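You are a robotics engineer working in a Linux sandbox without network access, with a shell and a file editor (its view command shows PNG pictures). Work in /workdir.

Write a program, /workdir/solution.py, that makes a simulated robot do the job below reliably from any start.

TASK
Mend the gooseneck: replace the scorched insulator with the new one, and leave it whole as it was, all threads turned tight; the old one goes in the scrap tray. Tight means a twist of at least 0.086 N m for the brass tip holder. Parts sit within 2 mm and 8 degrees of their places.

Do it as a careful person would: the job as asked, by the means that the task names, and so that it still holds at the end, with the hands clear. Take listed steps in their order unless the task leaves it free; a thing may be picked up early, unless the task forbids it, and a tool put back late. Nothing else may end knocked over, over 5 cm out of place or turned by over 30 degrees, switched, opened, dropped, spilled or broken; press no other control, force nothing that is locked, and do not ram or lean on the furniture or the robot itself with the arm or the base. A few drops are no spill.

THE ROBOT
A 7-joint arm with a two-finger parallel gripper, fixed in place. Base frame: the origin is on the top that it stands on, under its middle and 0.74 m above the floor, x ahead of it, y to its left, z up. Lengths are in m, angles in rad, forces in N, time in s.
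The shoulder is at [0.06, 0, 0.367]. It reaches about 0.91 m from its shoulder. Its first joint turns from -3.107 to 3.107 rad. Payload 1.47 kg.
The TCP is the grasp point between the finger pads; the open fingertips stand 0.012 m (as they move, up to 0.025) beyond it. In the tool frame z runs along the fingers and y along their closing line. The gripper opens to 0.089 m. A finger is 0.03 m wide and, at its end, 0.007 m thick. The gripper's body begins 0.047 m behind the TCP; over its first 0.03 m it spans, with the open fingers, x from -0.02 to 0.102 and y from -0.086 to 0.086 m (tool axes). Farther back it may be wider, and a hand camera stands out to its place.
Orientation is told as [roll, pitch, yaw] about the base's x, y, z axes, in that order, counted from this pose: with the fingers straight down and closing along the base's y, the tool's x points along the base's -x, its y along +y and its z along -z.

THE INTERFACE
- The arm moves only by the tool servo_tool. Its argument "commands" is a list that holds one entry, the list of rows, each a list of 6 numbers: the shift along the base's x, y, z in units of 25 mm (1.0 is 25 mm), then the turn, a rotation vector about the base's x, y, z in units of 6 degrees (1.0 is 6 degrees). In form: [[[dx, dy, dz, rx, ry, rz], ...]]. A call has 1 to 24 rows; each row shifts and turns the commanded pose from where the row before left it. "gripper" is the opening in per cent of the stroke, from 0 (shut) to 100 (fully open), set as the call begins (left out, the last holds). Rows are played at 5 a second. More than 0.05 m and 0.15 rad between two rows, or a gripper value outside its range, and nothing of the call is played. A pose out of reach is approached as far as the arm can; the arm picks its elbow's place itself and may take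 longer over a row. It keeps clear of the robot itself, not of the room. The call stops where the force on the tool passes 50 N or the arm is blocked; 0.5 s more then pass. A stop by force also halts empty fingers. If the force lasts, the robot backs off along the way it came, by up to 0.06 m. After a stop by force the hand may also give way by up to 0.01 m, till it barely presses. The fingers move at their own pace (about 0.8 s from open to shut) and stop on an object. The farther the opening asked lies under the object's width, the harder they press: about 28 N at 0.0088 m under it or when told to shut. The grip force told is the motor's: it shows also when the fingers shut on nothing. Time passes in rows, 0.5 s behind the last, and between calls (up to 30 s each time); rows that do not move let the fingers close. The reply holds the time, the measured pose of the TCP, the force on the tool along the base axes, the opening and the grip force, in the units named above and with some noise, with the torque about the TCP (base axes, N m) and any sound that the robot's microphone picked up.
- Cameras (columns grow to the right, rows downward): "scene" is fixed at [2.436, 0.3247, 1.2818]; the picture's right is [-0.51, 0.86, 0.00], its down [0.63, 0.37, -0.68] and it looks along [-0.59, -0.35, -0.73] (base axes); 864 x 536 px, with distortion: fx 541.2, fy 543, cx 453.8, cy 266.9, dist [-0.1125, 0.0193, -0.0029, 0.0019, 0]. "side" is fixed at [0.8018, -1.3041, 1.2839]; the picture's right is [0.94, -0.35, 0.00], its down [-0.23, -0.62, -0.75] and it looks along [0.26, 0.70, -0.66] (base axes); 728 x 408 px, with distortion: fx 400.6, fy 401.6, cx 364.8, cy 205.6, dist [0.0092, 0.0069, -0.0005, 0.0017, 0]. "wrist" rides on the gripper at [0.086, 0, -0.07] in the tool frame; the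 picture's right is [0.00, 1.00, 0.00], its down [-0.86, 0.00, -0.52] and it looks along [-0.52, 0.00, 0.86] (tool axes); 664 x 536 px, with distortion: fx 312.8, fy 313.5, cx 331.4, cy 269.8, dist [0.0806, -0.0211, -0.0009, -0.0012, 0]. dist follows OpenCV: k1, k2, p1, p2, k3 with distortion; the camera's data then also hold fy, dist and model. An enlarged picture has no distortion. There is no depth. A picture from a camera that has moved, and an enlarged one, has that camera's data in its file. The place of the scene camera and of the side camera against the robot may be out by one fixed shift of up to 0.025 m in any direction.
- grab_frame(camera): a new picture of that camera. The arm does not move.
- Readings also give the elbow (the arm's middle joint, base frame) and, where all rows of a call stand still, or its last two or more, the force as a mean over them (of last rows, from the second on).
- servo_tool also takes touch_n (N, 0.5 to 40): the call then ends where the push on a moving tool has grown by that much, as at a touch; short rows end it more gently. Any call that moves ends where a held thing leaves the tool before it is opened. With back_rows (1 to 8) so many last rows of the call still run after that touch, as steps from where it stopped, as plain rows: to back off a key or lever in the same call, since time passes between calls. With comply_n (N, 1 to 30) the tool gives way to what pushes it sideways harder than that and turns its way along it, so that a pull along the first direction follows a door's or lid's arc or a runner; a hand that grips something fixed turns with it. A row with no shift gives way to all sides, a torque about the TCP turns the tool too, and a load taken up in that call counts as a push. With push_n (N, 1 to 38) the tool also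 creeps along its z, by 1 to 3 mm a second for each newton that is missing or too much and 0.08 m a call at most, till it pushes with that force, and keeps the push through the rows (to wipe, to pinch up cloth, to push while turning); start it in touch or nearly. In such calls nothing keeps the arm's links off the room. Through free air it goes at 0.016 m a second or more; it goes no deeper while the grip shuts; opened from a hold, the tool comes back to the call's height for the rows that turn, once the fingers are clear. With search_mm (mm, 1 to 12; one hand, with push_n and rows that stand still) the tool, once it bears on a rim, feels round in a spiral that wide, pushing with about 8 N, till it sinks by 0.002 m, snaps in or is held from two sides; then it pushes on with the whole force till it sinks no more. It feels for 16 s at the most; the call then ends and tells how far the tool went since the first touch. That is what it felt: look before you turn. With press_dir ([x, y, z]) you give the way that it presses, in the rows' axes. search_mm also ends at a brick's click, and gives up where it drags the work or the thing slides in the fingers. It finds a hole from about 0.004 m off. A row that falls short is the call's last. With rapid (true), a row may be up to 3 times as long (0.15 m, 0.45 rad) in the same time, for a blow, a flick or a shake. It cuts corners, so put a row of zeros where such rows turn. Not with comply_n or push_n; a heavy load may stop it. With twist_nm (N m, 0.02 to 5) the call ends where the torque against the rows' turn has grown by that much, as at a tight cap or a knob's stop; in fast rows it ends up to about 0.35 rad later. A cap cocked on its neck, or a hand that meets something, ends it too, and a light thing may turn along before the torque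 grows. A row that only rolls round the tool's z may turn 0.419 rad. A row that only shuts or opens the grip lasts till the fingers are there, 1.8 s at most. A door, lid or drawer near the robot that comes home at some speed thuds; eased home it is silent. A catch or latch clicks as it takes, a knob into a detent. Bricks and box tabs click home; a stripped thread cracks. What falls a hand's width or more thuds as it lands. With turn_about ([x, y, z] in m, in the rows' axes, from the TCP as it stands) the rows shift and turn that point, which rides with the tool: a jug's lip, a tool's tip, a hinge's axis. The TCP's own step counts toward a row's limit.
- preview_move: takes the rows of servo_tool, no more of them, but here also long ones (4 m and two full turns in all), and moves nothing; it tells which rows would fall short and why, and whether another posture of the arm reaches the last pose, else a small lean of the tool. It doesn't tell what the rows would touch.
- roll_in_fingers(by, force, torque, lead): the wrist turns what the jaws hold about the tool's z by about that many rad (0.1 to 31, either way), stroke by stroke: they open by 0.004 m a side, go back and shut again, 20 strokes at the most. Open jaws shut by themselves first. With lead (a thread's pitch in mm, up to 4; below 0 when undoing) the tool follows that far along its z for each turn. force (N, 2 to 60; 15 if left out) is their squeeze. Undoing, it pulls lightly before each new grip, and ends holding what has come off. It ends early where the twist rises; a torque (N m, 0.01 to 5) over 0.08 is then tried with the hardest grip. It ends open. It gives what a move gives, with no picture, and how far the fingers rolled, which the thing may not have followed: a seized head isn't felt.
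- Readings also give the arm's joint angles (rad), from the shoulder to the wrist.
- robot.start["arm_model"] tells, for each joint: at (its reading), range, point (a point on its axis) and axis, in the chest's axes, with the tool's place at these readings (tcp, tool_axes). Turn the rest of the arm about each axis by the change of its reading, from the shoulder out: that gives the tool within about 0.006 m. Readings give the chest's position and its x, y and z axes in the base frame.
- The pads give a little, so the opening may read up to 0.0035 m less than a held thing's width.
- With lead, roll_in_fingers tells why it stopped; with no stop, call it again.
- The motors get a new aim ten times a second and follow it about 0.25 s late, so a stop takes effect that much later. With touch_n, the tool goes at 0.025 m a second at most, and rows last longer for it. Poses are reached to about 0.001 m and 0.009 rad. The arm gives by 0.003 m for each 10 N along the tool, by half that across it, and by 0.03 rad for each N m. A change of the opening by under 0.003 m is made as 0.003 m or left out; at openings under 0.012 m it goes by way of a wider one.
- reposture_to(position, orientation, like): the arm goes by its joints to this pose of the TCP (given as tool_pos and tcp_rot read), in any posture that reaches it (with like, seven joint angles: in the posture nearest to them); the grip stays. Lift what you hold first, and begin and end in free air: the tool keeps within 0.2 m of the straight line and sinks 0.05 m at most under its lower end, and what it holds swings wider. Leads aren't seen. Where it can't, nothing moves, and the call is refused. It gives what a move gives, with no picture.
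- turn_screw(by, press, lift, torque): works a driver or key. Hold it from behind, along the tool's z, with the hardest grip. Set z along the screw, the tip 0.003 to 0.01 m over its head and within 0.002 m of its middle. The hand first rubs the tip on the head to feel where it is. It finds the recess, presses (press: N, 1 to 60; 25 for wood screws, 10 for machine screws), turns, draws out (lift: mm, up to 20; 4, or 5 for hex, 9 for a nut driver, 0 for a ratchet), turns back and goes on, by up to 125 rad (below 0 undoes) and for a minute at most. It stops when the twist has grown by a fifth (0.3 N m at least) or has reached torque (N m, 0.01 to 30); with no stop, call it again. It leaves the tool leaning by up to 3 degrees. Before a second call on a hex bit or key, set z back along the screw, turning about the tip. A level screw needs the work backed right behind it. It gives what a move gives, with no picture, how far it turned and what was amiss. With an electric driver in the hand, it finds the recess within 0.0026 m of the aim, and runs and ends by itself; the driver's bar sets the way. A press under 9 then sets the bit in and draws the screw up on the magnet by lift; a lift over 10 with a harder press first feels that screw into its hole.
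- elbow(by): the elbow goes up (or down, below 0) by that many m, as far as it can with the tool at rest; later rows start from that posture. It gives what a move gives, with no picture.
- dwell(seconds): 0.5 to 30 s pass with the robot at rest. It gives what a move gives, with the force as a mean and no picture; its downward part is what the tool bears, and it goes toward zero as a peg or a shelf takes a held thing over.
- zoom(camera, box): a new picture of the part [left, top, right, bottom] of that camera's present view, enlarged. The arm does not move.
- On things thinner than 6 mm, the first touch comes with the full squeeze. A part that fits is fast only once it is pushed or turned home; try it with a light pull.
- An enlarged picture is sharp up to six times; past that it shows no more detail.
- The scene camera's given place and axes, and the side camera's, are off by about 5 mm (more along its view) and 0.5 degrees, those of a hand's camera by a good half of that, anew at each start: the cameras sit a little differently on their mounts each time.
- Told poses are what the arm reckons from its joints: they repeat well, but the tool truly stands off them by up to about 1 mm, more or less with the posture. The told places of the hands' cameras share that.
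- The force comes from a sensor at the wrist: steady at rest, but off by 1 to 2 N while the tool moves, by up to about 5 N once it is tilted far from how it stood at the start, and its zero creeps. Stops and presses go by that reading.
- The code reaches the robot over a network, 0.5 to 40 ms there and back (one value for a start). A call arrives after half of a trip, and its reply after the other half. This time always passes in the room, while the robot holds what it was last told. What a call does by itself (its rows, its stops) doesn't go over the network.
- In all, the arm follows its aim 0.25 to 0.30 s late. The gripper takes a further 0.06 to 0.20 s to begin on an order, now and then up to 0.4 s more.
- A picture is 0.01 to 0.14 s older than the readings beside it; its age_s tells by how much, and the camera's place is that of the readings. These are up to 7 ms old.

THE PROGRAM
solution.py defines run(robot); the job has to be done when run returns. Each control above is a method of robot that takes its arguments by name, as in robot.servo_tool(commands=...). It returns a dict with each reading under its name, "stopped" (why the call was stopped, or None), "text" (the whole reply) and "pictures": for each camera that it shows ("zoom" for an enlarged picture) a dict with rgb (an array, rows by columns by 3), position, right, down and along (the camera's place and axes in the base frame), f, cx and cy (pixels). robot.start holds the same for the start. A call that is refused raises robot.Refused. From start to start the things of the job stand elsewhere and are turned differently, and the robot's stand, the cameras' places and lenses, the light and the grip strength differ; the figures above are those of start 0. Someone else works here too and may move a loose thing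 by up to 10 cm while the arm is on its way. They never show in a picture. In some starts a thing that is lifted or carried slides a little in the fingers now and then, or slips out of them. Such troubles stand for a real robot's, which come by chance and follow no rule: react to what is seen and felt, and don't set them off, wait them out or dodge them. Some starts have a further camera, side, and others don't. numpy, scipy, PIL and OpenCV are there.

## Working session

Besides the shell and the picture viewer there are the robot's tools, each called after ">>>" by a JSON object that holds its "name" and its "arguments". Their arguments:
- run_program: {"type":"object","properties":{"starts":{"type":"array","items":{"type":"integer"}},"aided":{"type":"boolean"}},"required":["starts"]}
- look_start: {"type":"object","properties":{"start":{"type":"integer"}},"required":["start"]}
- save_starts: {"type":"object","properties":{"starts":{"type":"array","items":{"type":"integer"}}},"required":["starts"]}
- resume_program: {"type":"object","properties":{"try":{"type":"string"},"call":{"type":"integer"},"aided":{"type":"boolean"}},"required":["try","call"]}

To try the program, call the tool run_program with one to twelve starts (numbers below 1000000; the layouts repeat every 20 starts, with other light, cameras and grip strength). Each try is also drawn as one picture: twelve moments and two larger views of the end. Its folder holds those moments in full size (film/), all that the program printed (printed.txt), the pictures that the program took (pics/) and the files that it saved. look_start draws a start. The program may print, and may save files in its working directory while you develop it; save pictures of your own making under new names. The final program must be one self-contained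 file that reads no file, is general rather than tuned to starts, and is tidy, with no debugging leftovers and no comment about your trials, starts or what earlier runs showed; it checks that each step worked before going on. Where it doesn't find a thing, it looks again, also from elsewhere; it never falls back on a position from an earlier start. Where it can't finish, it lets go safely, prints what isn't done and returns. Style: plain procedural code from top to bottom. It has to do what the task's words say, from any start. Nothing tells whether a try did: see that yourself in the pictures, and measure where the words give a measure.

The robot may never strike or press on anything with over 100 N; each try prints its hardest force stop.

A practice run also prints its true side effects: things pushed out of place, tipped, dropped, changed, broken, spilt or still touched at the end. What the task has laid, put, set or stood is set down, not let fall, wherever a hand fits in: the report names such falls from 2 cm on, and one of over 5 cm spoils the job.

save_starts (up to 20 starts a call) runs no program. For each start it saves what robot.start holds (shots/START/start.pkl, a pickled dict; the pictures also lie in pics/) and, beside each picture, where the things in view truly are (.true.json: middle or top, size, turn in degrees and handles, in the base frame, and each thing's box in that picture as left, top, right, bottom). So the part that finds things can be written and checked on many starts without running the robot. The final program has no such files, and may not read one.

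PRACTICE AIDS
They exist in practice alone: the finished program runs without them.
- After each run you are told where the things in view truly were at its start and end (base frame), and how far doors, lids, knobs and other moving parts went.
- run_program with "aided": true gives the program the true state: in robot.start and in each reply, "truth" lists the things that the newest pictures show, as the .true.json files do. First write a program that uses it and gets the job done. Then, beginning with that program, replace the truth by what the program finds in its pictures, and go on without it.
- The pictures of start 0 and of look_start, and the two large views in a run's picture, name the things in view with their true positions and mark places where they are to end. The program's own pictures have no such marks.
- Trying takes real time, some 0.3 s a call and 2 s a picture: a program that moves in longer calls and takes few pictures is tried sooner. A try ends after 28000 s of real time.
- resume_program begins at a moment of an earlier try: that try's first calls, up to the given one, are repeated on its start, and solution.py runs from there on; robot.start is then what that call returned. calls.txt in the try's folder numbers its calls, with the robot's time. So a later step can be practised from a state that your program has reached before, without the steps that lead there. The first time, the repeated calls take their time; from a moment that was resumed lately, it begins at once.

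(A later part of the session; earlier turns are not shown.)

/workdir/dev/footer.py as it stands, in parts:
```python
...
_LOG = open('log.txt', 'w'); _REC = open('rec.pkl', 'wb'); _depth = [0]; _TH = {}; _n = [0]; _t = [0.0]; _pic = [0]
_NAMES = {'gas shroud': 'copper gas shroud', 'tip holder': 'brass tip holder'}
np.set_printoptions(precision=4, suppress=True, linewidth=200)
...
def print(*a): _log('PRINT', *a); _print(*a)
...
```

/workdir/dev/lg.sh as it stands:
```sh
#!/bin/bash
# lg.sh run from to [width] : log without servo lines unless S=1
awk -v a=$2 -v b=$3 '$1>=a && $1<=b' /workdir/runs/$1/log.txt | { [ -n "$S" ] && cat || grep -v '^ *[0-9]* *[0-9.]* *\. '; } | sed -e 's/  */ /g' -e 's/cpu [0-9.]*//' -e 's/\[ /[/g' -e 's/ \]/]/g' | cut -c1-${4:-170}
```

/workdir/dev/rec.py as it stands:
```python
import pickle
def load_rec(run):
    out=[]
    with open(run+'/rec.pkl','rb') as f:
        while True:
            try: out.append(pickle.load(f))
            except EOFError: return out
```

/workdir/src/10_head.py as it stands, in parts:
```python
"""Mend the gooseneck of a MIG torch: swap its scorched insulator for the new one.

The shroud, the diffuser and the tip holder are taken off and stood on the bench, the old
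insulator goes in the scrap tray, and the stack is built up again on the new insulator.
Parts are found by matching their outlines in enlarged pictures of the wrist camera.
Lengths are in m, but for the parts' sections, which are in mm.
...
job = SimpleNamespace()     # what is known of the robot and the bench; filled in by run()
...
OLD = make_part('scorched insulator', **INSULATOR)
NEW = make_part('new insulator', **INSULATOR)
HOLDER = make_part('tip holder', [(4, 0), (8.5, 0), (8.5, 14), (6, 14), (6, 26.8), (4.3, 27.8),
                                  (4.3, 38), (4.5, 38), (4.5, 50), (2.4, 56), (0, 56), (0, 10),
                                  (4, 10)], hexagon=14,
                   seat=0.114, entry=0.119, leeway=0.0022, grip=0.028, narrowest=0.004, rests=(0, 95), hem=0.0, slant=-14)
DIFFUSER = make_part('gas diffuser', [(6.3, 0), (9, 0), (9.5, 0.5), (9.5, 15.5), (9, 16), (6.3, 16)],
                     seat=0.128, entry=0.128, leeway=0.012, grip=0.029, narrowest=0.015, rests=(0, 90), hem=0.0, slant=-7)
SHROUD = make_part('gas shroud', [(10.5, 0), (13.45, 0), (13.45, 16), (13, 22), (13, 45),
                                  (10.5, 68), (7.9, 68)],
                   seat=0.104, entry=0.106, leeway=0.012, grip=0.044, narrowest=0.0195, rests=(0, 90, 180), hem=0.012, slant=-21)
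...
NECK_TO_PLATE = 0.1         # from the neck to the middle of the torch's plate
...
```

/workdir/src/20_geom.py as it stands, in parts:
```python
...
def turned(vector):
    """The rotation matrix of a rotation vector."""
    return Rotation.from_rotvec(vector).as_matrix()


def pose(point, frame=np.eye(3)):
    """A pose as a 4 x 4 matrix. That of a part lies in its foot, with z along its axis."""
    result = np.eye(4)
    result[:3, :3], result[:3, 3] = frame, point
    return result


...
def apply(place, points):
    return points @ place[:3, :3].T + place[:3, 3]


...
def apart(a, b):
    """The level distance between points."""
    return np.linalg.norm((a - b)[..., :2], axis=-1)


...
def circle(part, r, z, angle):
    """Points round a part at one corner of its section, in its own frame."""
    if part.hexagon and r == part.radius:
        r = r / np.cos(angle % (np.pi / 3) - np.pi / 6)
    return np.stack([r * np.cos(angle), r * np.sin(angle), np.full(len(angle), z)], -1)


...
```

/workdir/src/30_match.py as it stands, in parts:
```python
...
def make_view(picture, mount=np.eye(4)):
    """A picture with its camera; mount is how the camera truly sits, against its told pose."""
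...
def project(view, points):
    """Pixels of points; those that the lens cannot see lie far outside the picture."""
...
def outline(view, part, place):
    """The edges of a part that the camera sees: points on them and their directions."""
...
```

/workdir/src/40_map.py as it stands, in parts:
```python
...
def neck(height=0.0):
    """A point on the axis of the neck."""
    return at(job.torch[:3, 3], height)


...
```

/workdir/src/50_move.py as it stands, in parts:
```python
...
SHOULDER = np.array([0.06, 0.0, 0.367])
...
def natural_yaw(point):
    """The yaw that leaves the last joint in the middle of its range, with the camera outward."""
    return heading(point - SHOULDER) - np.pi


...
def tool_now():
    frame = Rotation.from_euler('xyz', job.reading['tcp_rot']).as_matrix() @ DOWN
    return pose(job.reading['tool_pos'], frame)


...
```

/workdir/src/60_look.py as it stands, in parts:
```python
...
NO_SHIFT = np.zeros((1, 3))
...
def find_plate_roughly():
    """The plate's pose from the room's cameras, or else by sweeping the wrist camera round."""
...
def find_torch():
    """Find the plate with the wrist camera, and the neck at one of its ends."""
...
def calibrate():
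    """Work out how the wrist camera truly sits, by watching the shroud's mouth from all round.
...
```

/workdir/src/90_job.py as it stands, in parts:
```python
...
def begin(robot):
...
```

```bash
cd /workdir; S=1 dev/lg.sh 026_start13 100 112; echo; S=1 dev/lg.sh 026_start15 242 250 | grep "Tz"; python - <<'EOF'
import sys; sys.path.insert(0,'dev')
from rec import *
R=load_rec('runs/026_start15')
for i in (242,246,249): print(i,R[i][2]['text'][:900].split('truth')[0]); print(R[i][2]['joint angles'], len(R[i][1]['commands'][0]), R[i][1]['commands'][0][0])
EOF
```

```text
 100 162.0 . 1 {'gripper': 31.5} p [0.229, 0.52, 0.147] r [0.0, -0.005, -0.688] F [0.8, 0.2, -0.4] Tz 0.02 g 0.0285 j7 -1.185 
 101 164.3 . 9 p [0.2287, 0.5216, 0.1464] r [0.0, 0.001, 2.466] F [0.1, 0.0, -0.3] Tz 0.01 g 0.0285 j7 1.646 
 102 165.5 . 1 {'gripper': 0.0} p [0.2289, 0.5206, 0.1462] r [0.002, 0.001, 2.466] F [0.3, -0.4, -0.3] Tz 0.01 g 0.0171 j7 1.644 
 103 167.8 . 9 p [0.2303, 0.5197, 0.1468] r [-0.002, -0.002, -0.674] F [1.9, -4.0, 1.6] Tz -0.02 g 0.0171 j7 -1.196 
 104 169.0 . 4 {'touch_n': 3} p [0.2303, 0.5197, 0.1468] r [-0.002, -0.002, -0.674] F [1.4, -2.2, 0.6] Tz 0.01 g 0.0171 j7 -1.194 ST row 3: the force on the tool 
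 105 169.9 . 1 {'gripper': 31.5} p [0.2284, 0.5217, 0.1467] r [0.005, 0.004, -0.674] F [-0.1, -0.1, -0.3] Tz 0.01 g 0.0285 j7 -1.192 
 106 172.3 . 9 p [0.2283, 0.5205, 0.1472] r [-0.005, -0.002, 2.47] F [-0.1, 0.1, 0.3] Tz 0.0 g 0.0285 j7 1.649 
 107 173.2 . 1 {'gripper': 0.0} p [0.2285, 0.5209, 0.1473] r [-0.005, -0.002, 2.468] F [0.7, 1.6, 0.1] Tz -0.01 g 0.0168 j7 1.651 
 108 175.6 . 9 p [0.2302, 0.5197, 0.1477] r [-0.007, -0.005, -0.67] F [4.1, -2.6, 0.8] Tz 0.02 g 0.0168 j7 -1.187 
 109 177.0 MOVED brass tip holder [0.23, 0.52, 0.147] -> [0.228, 0.522, 0.151] tilt 0
 109 177.0 . 4 {'touch_n': 3} p [0.2286, 0.5211, 0.1505] r [-0.005, -0.002, -0.67] F [-0.6, 0.4, 1.8] Tz 0.0 g 0.0168 j7 -1.187 ST row 4: the force on the tool 
 110 178.2 MOVED brass tip holder [0.228, 0.522, 0.151] -> [0.181, 0.571, 0.029] tilt 9
 110 178.2 . 1 {'gripper': 31.5} p [0.2286, 0.5207, 0.149] r [-0.005, -0.002, -0.67] F [0.2, 0.0, -0.1] Tz 0.01 g 0.0285 j7 -1.185 thud
 111 180.7 MOVED brass tip holder [0.181, 0.571, 0.029] -> [0.183, 0.567, 0.028] tilt 0
 111 180.7 . 9 p [0.2285, 0.5204, 0.1479] r [-0.003, 0.0, 2.463] F [0.1, -0.1, -0.3] Tz 0.01 g 0.0285 j7 1.67 
 112 181.8 . 1 {'gripper': 0.0} p [0.2286, 0.5204, 0.1479] r [-0.003, 0.0, 2.463] F [0.1, 0.1, -0.3] Tz 0.01 g 0.0 j7 1.67 
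 112 181.8 PRINT Trying again: the fingers missed the tip holder.
 112 181.8 free_hand

 242 441.4 . 4 p [0.5309, 0.2746, 0.3211] r [0.0, -0.002, -2.618] F [0.1, 0.0, 0.0] Tz -0.01 g 0.0493 j7 0.545 
 243 443.1 . 2 p [0.4711, 0.2703, 0.321] r [0.0, 0.0, -2.564] F [0.2, 0.2, -0.2] Tz -0.01 g 0.0493 j7 0.59 
 246 446.1 . 8 p [0.4754, 0.4331, 0.2352] r [0.0, 0.004, -1.914] F [0.2, 0.0, 0.0] Tz -0.01 g 0.0493 j7 0.199 
 247 446.9 . 1 {'gripper': 56.3} p [0.4755, 0.4331, 0.2353] r [0.0, 0.004, -1.914] F [0.1, 0.0, 0.0] Tz -0.01 g 0.0493 j7 0.199 
 248 448.9 . 0 {'seconds': 1.5} p [0.4755, 0.4331, 0.2353] r [0.0, 0.004, -1.914] F [0.2, 0.0, 0.0] Tz -0.01 g 0.0493 j7 0.199 
 249 449.6 . 3 p [0.4757, 0.4332, 0.2343] r [0.002, 0.002, -1.932] F [0.1, -0.1, -0.2] Tz -0.01 g 0.0493 j7 0.211 
 250 450.3 . 1 {'gripper': 56.3} p [0.4761, 0.4334, 0.2346] r [0.0, 0.003, -1.932] F [0.3, 0.0, -0.1] Tz -0.01 g 0.0493 j7 0.209 
242 t: 441.4
tool_pos: [0.5309, 0.2746, 0.3211]
tcp_rot: [0.0, -0.002, -2.618]
ft_force: [0.1, 0.0, 0.0]
ft_torque: [-0.01, 0.03, -0.01]
finger_gap: 0.0493
gripper_force: 0.0
joint angles: [2.609, -0.84, -1.644, 1.677, -0.845, 1.447, 0.545]
elbow: [0.2771, -0.0669, 0.56]
joints allow a turn about the tool's z of: [2.793, -3.665]
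chest position: [0.0002, 0.0001, 0.367]
chest axes: [[1.0, 0.0, 0.0], [0.0, 1.0, 0.0], [0.0, 0.0, 1.0]]
[2.609, -0.84, -1.644, 1.677, -0.845, 1.447, 0.545] 4 [0.0, 0.0, 1.0499999999999998, 0.0, 0.0, 0.0]
246 t: 446.1
tool_pos: [0.4754, 0.4331, 0.2352]
tcp_rot: [0.0, 0.004, -1.914]
ft_force: [0.2, 0.0, 0.0]
ft_torque: [0.01, 0.04, -0.01]
finger_gap: 0.0493
gripper_force: 0.1
joint angles: [3.056, -1.248, -1.595, 1.515, -1.248, 1.562, 0.199]
elbow: [0.3419, 0.0289, 0.4589]
out of reach, approached as far as the arm can: row 7 (row 7: joint 1 at its end (1 is at the shoulder); short by 0.012 m and 0.035 rad)
joints allow a turn about the tool's z of: [2.793, -3.142]
chest position: [0.0002, 0.0001, 0.367]
chest axes: [[1.0, 0.0, 0.0], [0.0, 1.0, 0.0], [0.0, 0.0, 1.0]]
[3.056, -1.248, -1.595, 1.515, -1.248, 1.562, 0.199] 8 [0.028629508583613017, 0.9869134129077861, -0.5249999999999999, 0.0, 0.0, 0.9366039223181147]
249 t: 449.6
tool_pos: [0.4757, 0.4332, 0.2343]
tcp_rot: [0.002, 0.002, -1.932]
ft_force: [0.1, -0.1, -0.2]
ft_torque: [0.02, 0.03, -0.01]
finger_gap: 0.0493
gripper_force: 0.1
joint angles: [3.06, -1.227, -1.616, 1.515, -1.229, 1.545, 0.211]
elbow: [0.3402, 0.0289, 0.463]
out of reach, approached as far as the arm can: row 1 (row 1: joint 1 at its end (1 is at the shoulder); short by 0.013 m and 0.105 rad)
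joints allow a turn about the tool's z of: [2.793, -3.142]
chest position: [0.0002, 0.0001, 0.367]
chest axes: [[1.0, 0.0, 0.0], [0.0, 1.0, 0.0], [0.0, 0.0, 1.0]]
[3.06, -1.227, -1.616, 1.515, -1.229, 1.545, 0.211] 3 [0.01082761612530847, 0.46482566051085694, -0.27066666666666683, -0.011699395198171843, 0.005045730397026742, -1.221836921983611]
```

```bash
cd /workdir; cat > dev/lib.py <<'EOF'
import sys, glob, time, pickle; sys.path.insert(0,'/workdir/dev')
from rec import load_rec
for _f in sorted(glob.glob('/workdir/src/*.py')): exec(compile(open(_f).read(),_f,'exec'))
np.set_printoptions(precision=4, suppress=True, linewidth=200)
BYNAME={'copper gas shroud':SHROUD,'gas diffuser':DIFFUSER,'brass tip holder':HOLDER,'scorched insulator':OLD,'new insulator':NEW}
class End(Exception): pass
class Replay:
    """Plays back a recorded run, whatever is asked."""
    class Refused(Exception): pass
    def __init__(s,run,stop=10**9):
        s.dir='/workdir/runs/'+run; s.R=load_rec(s.dir); s.start=s.R[0][2]; s.i=0; s.stop=stop
    def reply(s,i):
        r=s.R[i][2]
        return {**r,'pictures':{k:{**v,'rgb':cv2.imread(f'{s.dir}/pics/{i:03d}_{k}.png')[:,:,::-1].copy()} for k,v in r['pictures'].items()}}
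    def __getattr__(s,name):
        def call(**kw):
            s.i+=1
            if s.i>=min(len(s.R),s.stop+1) or s.R[s.i][0]!=name: raise End(s.i)
            return s.reply(s.i)
        return call
def draw(view,items,text=''):
    im=np.ascontiguousarray((255*(view.rgb/255)**0.65).astype(np.uint8))
    for part,place in items:
        for q in project(view,outline(view,part,place)[0]): cv2.circle(im,tuple(np.round(q*8).astype(int).tolist()),10,(0,255,255),-1,cv2.LINE_AA,3)
    cv2.putText(im,text,(5,25),0,0.8,(255,255,0),2); return im
def sheet(ims,cols,w,out='/workdir/pics/m.png'):
    h=int(w*536/664); ims=[cv2.resize(i,(w,h),interpolation=cv2.INTER_AREA) for i in ims]
    while len(ims)%cols: ims.append(np.zeros_like(ims[0]))
    cv2.imwrite(out,np.vstack([np.hstack(ims[i:i+cols]) for i in range(0,len(ims),cols)])[:,:,::-1])
EOF
cat > dev/t8.py <<'EOF'
from lib import *
import lib, os
_ls=least_squares; last=[None]
def ls(*a,**k):
    last[0]=_ls(*a,**k); return last[0]
lib.least_squares=ls
for run in sorted(os.listdir('/workdir/runs')):
    if run[:3] not in sys.argv[1:]: continue
    rb=Replay(run); begin(rb)
    try:
        plate = find_plate_roughly()
        if apart(apply(plate, X), SHOULDER) > apart(apply(plate, -X), SHOULDER): plate = plate @ pose(NO_SHIFT[0], turned(Z * np.pi))
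        job.torch = plate @ pose(-X * NECK_TO_PLATE)
        for part in job.stack: part.place = pose(neck(part.seat), turned(Z * natural_yaw(neck())))
        find_torch(); i0=rb.i; calibrate()
    except End as e: print('end',e)
    f=last[0]; true=[t for r in rb.R[:rb.i] for t in r[2].get('truth',[]) if t['name']=='copper gas shroud'][0]['centre']
    print(run,'err',np.round((f.x[6:]-true[:2])*1000,1),'mount',np.round(f.x[:6]*1000,1),'res',np.round(f.fun[:-6].reshape(-1,3).T[:2].ravel()*0.15,1))
    print('     j', rb.R[i0+1][2]['joint angles'],rb.R[rb.i-1][2].get('joint angles'), 'end',[r[2]['joint angles'] for r in rb.R if 'joint angles' in r[2]][-1], 'min elbow',min(r[2]['elbow'][2] for r in rb.R if 'elbow' in r[2]))
EOF
cd dev; python t8.py 025 026
```

```text
[ WARN:0@0.703] global loadsave.cpp:275 findDecoder imread_('/workdir/runs/025_start2/pics/003_wrist.png'): can't open/read file: check file path/integrity
Traceback (most recent call last):
  File "/workdir/dev/t8.py", line 15, in <module>
    find_torch(); i0=rb.i; calibrate()
    ~~~~~~~~~~^^
  File "/workdir/src/60_look.py", line 260, in find_torch
    views.append(look())
                 ~~~~^^
  File "/workdir/src/60_look.py", line 18, in look
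    return wrist_view(job.robot.grab_frame(camera='wrist')['pictures']['wrist'])
                      ~~~~~~~~~~~~~~~~~~~~^^^^^^^^^^^^^^^^
  File "/workdir/dev/lib.py", line 19, in call
    return s.reply(s.i)
           ~~~~~~~^^^^^
  File "/workdir/dev/lib.py", line 14, in reply
    return {**r,'pictures':{k:{**v,'rgb':cv2.imread(f'{s.dir}/pics/{i:03d}_{k}.png')[:,:,::-1].copy()} for k,v in r['pictures'].items()}}
                                         ~~~~~~~~~~~~~~~~~~~~~~~~~~~~~~~~~~~~~~~~~~~^^^^^^^^^^
TypeError: 'NoneType' object is not subscriptable
```

```bash
cd /workdir; ls runs/025_start2/pics | grep png | tr '\n' ' '; du -sh runs/025_start2; python - <<'EOF'
import sys; sys.path.insert(0,'dev')
from rec import *
R=load_rec('runs/025_start2'); print([i for i,r in enumerate(R) if r[2].get('pictures')])
EOF
```

```text
000_scene.png 000_side.png 000_wrist.png 004_wrist.png 006_zoom.png 008_zoom.png 009_wrist.png 011_zoom.png 014_zoom.png 017_zoom.png 018_wrist.png 023_zoom.png 024_wrist.png 026_zoom.png 030_wrist.png 031_zoom.png 034_zoom.png 042_zoom.png 045_zoom.png 053_zoom.png 055_zoom.png 063_zoom.png 066_zoom.png 074_zoom.png 076_zoom.png 134_zoom.png 136_zoom.png 144_zoom.png 147_wrist.png 149_zoom.png 157_zoom.png 161_wrist.png 163_zoom.png 171_wrist.png 173_zoom.png 175_zoom.png 180_zoom.png 185_zoom.png 187_zoom.png 188_zoom.png 197_zoom.png 199_zoom.png 203_zoom.png 208_zoom.png 210_zoom.png 211_zoom.png 223_zoom.png 266_zoom.png 269_zoom.png 273_zoom.png 277_zoom.png 280_zoom.png 281_zoom.png 289_zoom.png 291_zoom.png 296_zoom.png 300_zoom.png 302_zoom.png 303_zoom.png 313_zoom.png 326_zoom.png 330_wrist.png 332_zoom.png 37M	runs/025_start2
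[0, 3, 5, 7, 8, 10, 12, 15, 16, 20, 21, 23, 26, 27, 29, 36, 38, 44, 46, 53, 55, 61, 63, 111, 113, 119, 122, 124, 131, 134, 136, 143, 145, 147, 151, 155, 157, 158, 166, 168, 172, 176, 178, 179, 190, 229, 231, 235, 239, 241, 242, 250, 252, 256, 260, 262, 263, 272, 285, 288, 290]
```

```bash
cd /workdir; python - <<'EOF'
p='dev/lib.py'; s=open(p).read()
s=s.replace("s.i=0; s.stop=stop\n","s.i=0; s.stop=stop\n        fs=sorted((f for f in glob.glob(s.dir+'/pics/*.png') if '/000_' not in f),key=lambda f:int(f.split('/')[-1].split('_')[0]))\n        s.files=dict(zip([i for i,r in enumerate(s.R) if i and r[2].get('pictures')],fs))\n")
s=s.replace("f'{s.dir}/pics/{i:03d}_{k}.png'","s.files[i]")
open(p,'w').write(s)
EOF
sed -n 1,6p runs/025_start2/calls.txt; cd dev; python t8.py 025 026
```

```text
1 4.7 s servo_tool
2 5.4 s servo_tool
3 5.5 s grab_frame
4 7.3 s servo_tool
5 7.3 s zoom
6 8.3 s servo_tool
025_start2 err [ 0.5 -0.8] mount [ 0.6  0.9 -1.7  1.9 -3.2 -3.4] res [-0.2  0.  -0.3  0.3 -0.   0.1 -0.   0.1 -0.1 -0.  -0.   0. ]
     j [1.271, 0.367, -0.86, 1.731, 0.298, 1.182, -0.209] [1.178, 0.489, -0.735, 1.869, 0.4, 0.939, -2.07] end [1.178, 0.675, -0.908, 1.44, 0.62, 1.073, -0.337] min elbow 0.386
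025_start3 err [ 1.2 -0.8] mount [ 0.4  2.  -2.1  2.6  0.8 -4.5] res [-0.1 -0.1 -0.  -0.   0.1  0.1  0.2  0.1 -0.3 -0.1 -0.2  0.1]
     j [1.295, 0.267, -0.049, 1.726, 0.016, 1.148, -0.009] [1.414, 0.384, -0.178, 1.883, 0.086, 0.881, -1.862] end [1.478, 0.489, -0.272, 1.496, 0.166, 0.934, -0.101] min elbow 0.418
025_start4 err [-0.3 -0. ] mount [ 0.4 -3.8  7.3  5.7  0.5  1. ] res [-0.  -0.3 -0.   0.1 -0.1  0.5 -0.  -0.  -0.1 -0.  -0.   0.3]
     j [1.311, 0.089, -0.086, 1.955, 0.003, 1.094, 0.003] [1.438, 0.239, -0.223, 2.093, 0.073, 0.812, -1.848] end [0.981, 0.728, 0.469, 1.091, -0.318, 1.36, 0.157] min elbow 0.4549
025_start8 err [-0.6  0.2] mount [ 0.4 -2.4 -3.   3.7 -0.8  2.1] res [ 0.  -0.6  0.1 -0.   0.   0.1  0.   0.  -0.1 -0.1 -0.   0.1]
     j [1.578, 0.387, -0.26, 1.566, 0.105, 1.204, -0.066] [1.518, 0.501, -0.182, 1.703, 0.112, 0.949, -1.866] end [1.536, 0.398, -0.204, 1.682, 0.12, 0.691, -0.079] min elbow 0.4109
026_start10 err [0.4 0.7] mount [-3.7 -0.3  2.4  8.6  3.2  1.2] res [ 0.   0.7 -0.2 -0.1  0.1 -0.   0.3  0.   0.7 -0.2 -0.2 -0.1]
     j [1.185, 0.168, -0.059, 1.857, 0.009, 1.115, -0.009] [1.272, 0.3, -0.15, 2.004, 0.063, 0.84, -1.845] end [1.258, 0.592, -0.115, 1.274, 0.072, 1.168, -0.045] min elbow 0.431
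026_start11 err [-0.  -1.1] mount [ 1.2  0.3  3.7  4.7 -3.7  1.2] res [-0.3 -0.1 -0.1  0.2  0.   0.3  0.   0.1 -0.8 -0.1 -0.   0.2]
     j [0.988, 0.297, -0.522, 1.73, 0.159, 1.161, -0.113] [1.025, 0.429, -0.552, 1.887, 0.279, 0.902, -1.988] end [1.222, 0.349, -0.805, 1.731, 0.274, 1.176, -1.988] min elbow 0.569
026_start12 err [-0.2  0.2] mount [ 0.8  1.3 -6.4 -0.5  8.4 -1.6] res [-0.  -0.1  0.   0.   0.   0.   0.  -0.  -0.1  0.  -0.1  0.1]
     j [0.906, 0.449, 0.585, 1.543, -0.26, 1.225, 0.162] [0.894, 0.564, 0.564, 1.696, -0.353, 0.984, -1.576] end [1.216, 0.389, 0.162, 1.691, -0.101, 0.679, 0.065] min elbow 0.4001
026_start13 err [-0.7 -0.2] mount [-2.2  2.  -1.2  3.1  0.1 -0.1] res [ 0.  -0.   0.4 -0.2  0.1 -0.2  0.  -0.1  0.  -0.  -0.   0.1]
     j [1.386, 0.272, -0.152, 1.723, 0.044, 1.154, -0.03] [1.45, 0.386, -0.211, 1.88, 0.101, 0.888, -1.864] end [1.637, -0.325, -0.162, 2.386, -0.059, 1.075, 0.054] min elbow 0.542
026_start14 err [-0.2 -0.6] mount [ 0.6 -0.5  2.6  3.  -0.6 -4. ] res [ 0.1 -0.   0.1 -0.1 -0.  -0.1 -0.  -0.1  0.1  0.  -0.   0. ]
     j [1.087, 0.166, 0.051, 1.864, -0.012, 1.112, 0.009] [1.187, 0.293, -0.058, 2.009, 0.023, 0.843, -1.824] end [1.267, 0.616, -0.134, 1.232, 0.082, 1.208, -0.044] min elbow 0.4361
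026_start15 err [ 0.1 -0.3] mount [ 1.3  1.8  2.3  1.2  1.1 -8.1] res [ 0.1  0.   0.  -0.1 -0.   0.   0.5 -0.1  0.1 -0.1 -0.2  0. ]
     j [1.44, 0.497, -1.11, 1.705, 0.468, 1.237, -0.316] [1.236, 0.51, -0.801, 1.874, 0.445, 0.946, -2.096] end [3.061, -1.211, -1.614, 1.503, -1.213, 1.543, 0.274] min elbow 0.3841
026_start16 err [-0.4  0.9] mount [-0.6  1.7  3.5 -1.2  3.6  0.9] res [ 0.  -0.1 -0.   0.1 -0.1  0.1  0.2 -0.2  0.  -0.1 -0.1  0.2]
     j [0.497, 0.159, -0.091, 1.868, 0.017, 1.121, -0.014] [0.745, 0.295, -0.354, 2.023, 0.138, 0.843, -1.901] end [0.567, 0.635, -0.192, 1.203, 0.119, 1.239, -0.061] min elbow 0.44
026_start17 err [0.3 0.5] mount [-1.5  1.5  2.4  2.6 -0.9 -5.6] res [-0.1 -0.   0.   0.1  0.  -0.   0.1 -0.1 -0.  -0.  -0.1  0.3]
     j [0.583, 0.152, -0.183, 1.881, 0.033, 1.107, -0.028] [0.7, 0.298, -0.305, 2.018, 0.127, 0.845, -1.892] end [0.461, 0.632, -0.026, 1.196, 0.021, 1.239, -0.009] min elbow 0.4421
026_start5 err [ 0.6 -0.1] mount [ 0.4 -1.2 -4.1  3.3  2.   1.6] res [-0.1  0.1 -0.  -0.   0.2 -0.1  0.2 -0.1  0.1 -0.1 -0.1  0. ]
     j [1.164, 0.213, 0.194, 1.803, -0.042, 1.129, 0.026] [1.19, 0.346, 0.162, 1.937, -0.073, 0.866, -1.747] end [1.213, 0.452, 0.555, 1.531, -0.243, 1.234, 0.157] min elbow 0.5191
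026_start6 err [0.5 0.6] mount [-2.1 -2.8  2.5 -0.6 -1.5  1. ] res [-0.3  0.   0.   0.1  0.1 -0.1  0.  -0.1 -0.  -0.   0.   0.2]
     j [0.26, 0.145, 0.155, 1.89, -0.021, 1.107, 0.012] [0.412, 0.284, -0.002, 2.021, 0.005, 0.836, -1.805] end [0.087, 0.66, 0.543, 1.248, -0.358, 1.223, 0.182] min elbow 0.435
026_start7 err [0.5 0.2] mount [-3.3 -0.2 -0.3  5.2  1.  -2.2] res [-0.  -0.1 -0.1  0.1 -0.   0.5  0.4 -0.  -0.  -0.1 -0.3  0.4]Traceback (most recent call last):
  File "/workdir/dev/t8.py", line 19, in <module>
    print('     j', rb.R[i0+1][2]['joint angles'],rb.R[rb.i-1][2].get('joint angles'), 'end',[r[2]['joint angles'] for r in rb.R if 'joint angles' in r[2]][-1], 'min elbow',min(r[2]['elbow'][2] for r in rb.R if 'elbow' in r[2]))
                    ~~~~~~~~~~~~~^^^^^^^^^^^^^^^^
KeyError: 'joint angles'
```

```bash
cd /workdir/dev; cat > t9.py <<'EOF'
from lib import *
for run in sys.argv[1:]:
    rb=Replay(run); begin(rb); print(run)
    for i,(n,kw,r) in enumerate(rb.R[:70]):
        if 'tool_pos' in r: job.reading=r; last=kw
        elif n=='zoom':
            p=r['pictures']['zoom']; v=make_view({**p,'rgb':np.zeros((2,2,3))})
            d=np.linalg.inv(tool_now()@job.eye)@v.told
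            print(i,np.round(d[:3,3]*1000,1),np.round(Rotation.from_matrix(d[:3,:3]).as_rotvec()*1000,1),p.get('age_s'),len(last['commands'][0]),np.round(np.sum(last['commands'][0],0)[:3]*25), job.reading['tcp_rot'])
EOF
python t9.py 026_start11 026_start13 | head -32; ./lg.sh 026_start13 0 66 | grep "= see\|mouth"
```

```text
026_start11
4 [0.3 0.2 0.3] [1.4 1.5 1. ] 0.13 4 [ 86. -20. -30.] [0.0, -0.005, -2.608]
6 [ 0.5  0.4 -0.2] [ 1.8  0.8 -0.2] 0.117 1 [-1. -2.  0.] [0.002, -0.003, -2.608]
9 [0.4 0.1 0.2] [2.1 0.4 0.1] 0.108 4 [   1.    0. -105.] [0.002, 0.0, -2.615]
11 [ 0.5 -0.3 -0.4] [ 0.9  0.2 -0.2] 0.14 13 [1. 1. 0.] [-0.004, 0.0, 1.873]
14 [ 0.4 -0.  -0.2] [ 1.6 -0.3  1.5] 0.124 2 [-49. -16.   0.] [0.0, -0.002, 1.896]
18 [-0.1  0.1 -0.5] [1.5 0.8 0.9] 0.121 2 [ 1. -2.  0.] [0.002, -0.002, -0.834]
21 [-0.5 -0.2 -0.4] [-0.7  1.8  0.4] 0.139 4 [ 36.  34. -85.] [0.0, -0.001, -0.815]
26 [ 0.4  0.6 -0.1] [2.2 0.5 1.4] 0.136 3 [ 71. -14. -30.] [0.002, 0.001, -2.609]
28 [ 0.6  0.5 -0.2] [ 2.5 -0.3  0. ] 0.11 1 [-3. -2.  0.] [0.004, 0.003, -2.609]
31 [ 0.3  0.4 -0.2] [ 3.1 -0.6  0.3] 0.124 4 [  -0.    1. -105.] [0.004, 0.001, -2.609]
33 [ 0.3 -0.2 -0.6] [ 2.  -0.2  0.5] 0.119 13 [1. 1. 0.] [-0.004, 0.0, 1.873]
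36 [ 0.3  0.  -0.4] [ 2. -0.  0.] 0.14 2 [-49. -17.   0.] [-0.004, -0.005, 1.89]
40 [ 0.1  0.2 -0. ] [0.6 0.5 0.4] 0.127 2 [ 1. -1.  0.] [0.0, -0.004, -0.836]
43 [-0.5  0.1 -0.3] [1.2 1.2 1.1] 0.131 4 [ 36.  34. -85.] [0.002, 0.001, -0.813]
48 [ 0.   0.3 -0.5] [2.4 1.  0.5] 0.118 3 [ 68. -17. -30.] [0.0, 0.0, -2.618]
50 [-0.   0.4 -0.1] [1.  1.  0.9] 0.115 1 [-1.  2.  0.] [0.0, 0.002, -2.609]
53 [ 0.1  0.5 -0.1] [2.4 1.  0.1] 0.113 4 [   1.    1. -105.] [0.0, 0.0, -2.611]
55 [ 0.5 -0.  -0.4] [ 0.7 -0.3  0.1] 0.121 13 [0. 1. 0.] [-0.002, 0.002, 1.869]
59 [ 0.2 -0.4 -0.3] [ 1.1 -1.2 -0.2] 0.123 1 [ 2. -1.  1.] [0.0, 0.002, 1.894]
63 [-0.3 -0.1 -0.6] [0.4 1.  1. ] 0.13 2 [ 1. -2.  0.] [0.003, -0.002, -0.834]
66 [ 0.  0. -0.] [ 1.5 -0.2  1. ] 0.121 4 [ 36.  35. -85.] [0.0, 0.002, -0.813]
026_start13
4 [-0.5  0.9  0.5] [1.2 2.7 1.1] 0.101 4 [ 52.  70. -30.] [0.0, -0.004, -1.89]
6 [-0.5  0.9  0.3] [1.2 1.1 0.2] 0.104 1 [-0.  1.  0.] [0.002, -0.004, -1.89]
9 [-0.6  0.9  0.5] [0.4 3.1 1. ] 0.101 4 [  -0.   -0. -105.] [0.0, -0.004, -1.89]
11 [-0.1  1.2  0.5] [ 2.6  2.1 -0.3] 0.106 13 [0. 1. 0.] [0.0, -0.004, 2.595]
14 [0.1 0.9 0.6] [1.4 1.1 0.2] 0.084 2 [-28. -43.   0.] [-0.002, -0.002, 2.62]
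18 [-0.3  0.5  0.1] [-0.2  1.2  0.7] 0.09 2 [ 2. -1.  0.] [0.002, -0.002, -0.108]
21 [ 0.  -0.1  0.2] [-0.4  0.4  0.3] 0.101 4 [  4.  50. -85.] [-0.003, 0.0, -0.088]
26 [-0.6  0.5  0.4] [-0.1  0.7  0.8] 0.074 1 [2. 1. 1.] [0.002, 0.002, -1.836]
29 [-0.6  0.7  0.7] [-0.4  1.6  1.6] 0.096 1 [ 0.  0. -2.] [0.0, 0.005, -1.888]
 4 5.8 = see_neck 0.889 neck [0.2318 0.5199] yaw -130.5 TRUE -130.0 [0.23, 0.52, 0.138] 
 6 6.8 match mouth of the shroud 0.98 <[0.2315 0.5196 0.1703] z[0. 0. 1.] x0>
 9 8.3 match mouth of the shroud 0.98 <[0.2317 0.52 0.1724] z[0. 0. 1.] x0>
 11 11.7 match mouth of the shroud 0.97 <[0.2289 0.5178 0.1712] z[0. 0. 1.] x0>
 14 14.0 match mouth of the shroud 0.96 <[0.2289 0.5196 0.1715] z[0. 0. 1.] x0>
 18 20.5 match mouth of the shroud 0.99 <[0.2293 0.5197 0.1721] z[0. 0. 1.] x0>
 21 22.1 match mouth of the shroud 0.99 <[0.2292 0.5202 0.1719] z[0. 0. 1.] x0>
 21 22.1 = see_tray True <[0.266 0.674 0.] z[0. 0. 1.] x87> TRUE [0.27, 0.68, 0.015] 90.0 
 29 32.4 = see_on_neck True at <[0.2289 0.52 0.104] z[0. 0. 1.] x-110> ERR [-1.1 0. 0.] tilt 0 yaw -130.0 
 36 42.6 = see_held True hold <[0.0002 -0.0004 0.0442] z[-0. 0. -1.] x-180> at <[0.2288 0.52 0.1812] z[-0. -0. 1.] x-109> ERR [-1.2 -0. -0.8] tilt 0 yaw -130.0 
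 38 47.6 = see_held True hold <[0.0002 -0.0003 0.0442] z[-0. 0. -1.] x-180> at <[0.1331 0.5537 0.1813] z[0. 0. 1.] x-52> ERR [-0.8 -0.2 -0.7] tilt 0 yaw -72.0 
 44 64.2 = see_resting True at <[0.1331 0.5546 0.] z[0. 0. 1.] x-52> ERR [-0.9 -0.4 0.] tilt 0 yaw -72.0 
 46 65.6 = see_on_neck True at <[0.2295 0.5201 0.128] z[0. 0. 1.] x-110> ERR [-0.5 0.1 0.] tilt 0 yaw -130.0 
 53 74.6 = see_held True hold <[-0. -0.0003 0.0293] z[-0. 0. -1.] x-180> at <[0.2293 0.5203 0.1822] z[-0. -0. 1.] x-110> ERR [-0.7 0.3 -0.8] tilt 0 yaw -130.0 
 55 79.8 = see_held True hold <[-0.0001 -0.0003 0.0293] z[-0. 0. -1.] x-180> at <[0.2821 0.4286 0.1824] z[-0. -0.01 1.] x151> ERR [0.1 0.5 -0.6] tilt 0 yaw 130.0 
 61 97.9 = see_resting True at <[0.2817 0.4277 0.] z[0. 0. 1.] x151> ERR [-0.3 -0.3 0.] tilt 0 yaw 130.0 
 63 99.3 = see_on_neck True at <[0.2288 0.5211 0.114] z[0. 0. 1.] x-100> ERR [-1.2 1.1 0.] tilt 0 yaw -130.0 
```

```bash
cd /workdir/dev; cat > t10.py <<'EOF'
from lib import *
import os
for run in ('026_start15','025_start2'):
    R=load_rec('/workdir/runs/'+run); last=None; print(run)
    for i,(n,kw,r) in enumerate(R):
        if 'joint angles' in r:
            j=np.array(r['joint angles'])
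            if last is None or np.abs(j-last)[[0,2]].max()>0.4: print(i,np.round(j,2),r['tool_pos'],r['elbow'][2]); last=j
out=[]
for run in sorted(os.listdir('/workdir/runs')):
    if run[:3] not in ('025','026'): continue
    R=load_rec('/workdir/runs/'+run); z=None; o=[]
    for n,kw,r in R:
        if 'tool_pos' not in r: continue
        if kw.get('touch_n')==3 and kw['commands'][0][0][2]>0: o.append((round((r['tool_pos'][2]-z)*1000,1),'s' if r['stopped'] else 'F'))
        z=r['tool_pos'][2]
    print(run,' '.join(f'{a}{b}' for a,b in o))
EOF
python t10.py
```

```text
026_start15
0 [ 1.68 -1.01 -1.21  2.01 -0.92  1.61 -2.48] [0.4997, -0.0237, 0.3528] 0.5381
20 [ 1.24  0.51 -0.8   1.87  0.44  0.95 -2.1 ] [0.5297, 0.275, 0.2143] 0.6049
23 [ 1.86  0.33 -1.4   1.96  0.36  1.14 -0.26] [0.4698, 0.2698, 0.3189] 0.6411
26 [ 1.4   0.65 -1.03  1.85  0.65  1.04 -0.42] [0.5305, 0.2739, 0.2143] 0.5851
111 [ 1.99  0.3  -1.63  2.59  0.51  0.64 -0.38] [0.4073, 0.1128, 0.1642] 0.648
113 [ 1.15  0.56 -0.65  2.5   1.07  0.38 -0.79] [0.4073, 0.1122, 0.0406] 0.5931
116 [ 2.31  0.39 -1.99  2.55  0.49  0.82 -0.38] [0.4071, 0.1126, 0.2155] 0.6461
120 [ 1.13  0.78 -0.84  1.45  0.66  1.03 -0.36] [0.629, 0.3361, 0.2508] 0.5521
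145 [ 1.55  0.29 -1.18  2.24  0.37  0.83 -0.27] [0.4795, 0.1803, 0.2155] 0.642
170 [ 2.55 -0.65 -2.44  2.46 -1.24  0.43 -0.16] [0.407, 0.112, 0.0276] 0.5752
174 [ 1.78 -0.34 -1.52  2.59 -0.58  0.65 -0.64] [0.4072, 0.1122, 0.1645] 0.6439
176 [ 2.73 -0.89 -2.05  1.78 -0.9   1.07 -1.5 ] [0.5589, 0.256, 0.164] 0.5339
242 [ 2.61 -0.84 -1.64  1.68 -0.84  1.45  0.55] [0.5309, 0.2746, 0.3211] 0.56
246 [ 3.06 -1.25 -1.6   1.52 -1.25  1.56  0.2 ] [0.4754, 0.4331, 0.2352] 0.4589
025_start2
0 [ 1.47 -0.79 -1.    2.19 -0.64  1.47 -2.43] [0.4364, 0.0486, 0.3735] 0.5939
14 [ 1.8   0.46 -1.41  1.97  0.5   1.14  1.43] [0.4812, 0.2607, 0.3003] 0.6261
17 [ 1.36  0.16 -0.89  1.99  0.15  1.05 -1.64] [0.4914, 0.2419, 0.3005] 0.651
025_start2 0.0s 0.0s 0.0s 0.0s 0.0s 0.0s 0.0s 0.0s 4.1F 0.0s
025_start3 0.0s 0.0s 0.0s 0.0s 0.0s 0.0s 0.0s 0.0s 4.3F 0.0s
025_start4 0.0s 0.0s 0.0s 0.0s 0.0s 0.0s 0.0s 0.0s 4.4F 0.0s
025_start8 0.0s 0.0s 0.0s 0.0s 0.0s 0.0s 0.0s 0.0s 4.5F 0.0s
026_start10 0.0s 0.0s 0.0s 0.0s 0.0s 0.0s 0.0s 0.0s 4.6F 0.0s
026_start11 
026_start12 0.0s 0.0s 0.0s 0.0s 0.0s 0.0s 0.0s 0.0s 3.8F 0.0s
026_start13 0.0s 0.0s 0.0s 0.0s 0.0s 0.0s 0.0s 0.0s 2.8s
026_start14 0.0s 0.0s 0.0s 0.0s 0.0s 0.0s 0.0s 0.0s 3.8F 0.0s
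026_start15 0.0s 0.0s 0.0s 0.0s 0.0s 0.0s 0.0s 0.0s 3.6F
026_start16 0.0s 0.0s 0.0s 0.0s 0.0s 0.0s 0.0s 0.0s 3.5F 0.0s
026_start17 0.0s 0.0s 0.0s 0.0s 0.0s 0.0s 0.0s 0.0s 3.9F 0.0s
026_start5 
026_start6 0.0s 0.0s 0.0s 0.0s 0.0s 0.0s 0.0s 0.0s 3.0F 0.0s
026_start7 0.0s 0.0s -0.1s 0.0s 0.0s 0.0s 0.0s 0.0s 4.5F 0.0s
026_start9 0.0s 0.0s 0.0s 0.0s 0.0s 0.0s 0.0s 0.0s 4.0F 0.0s
```

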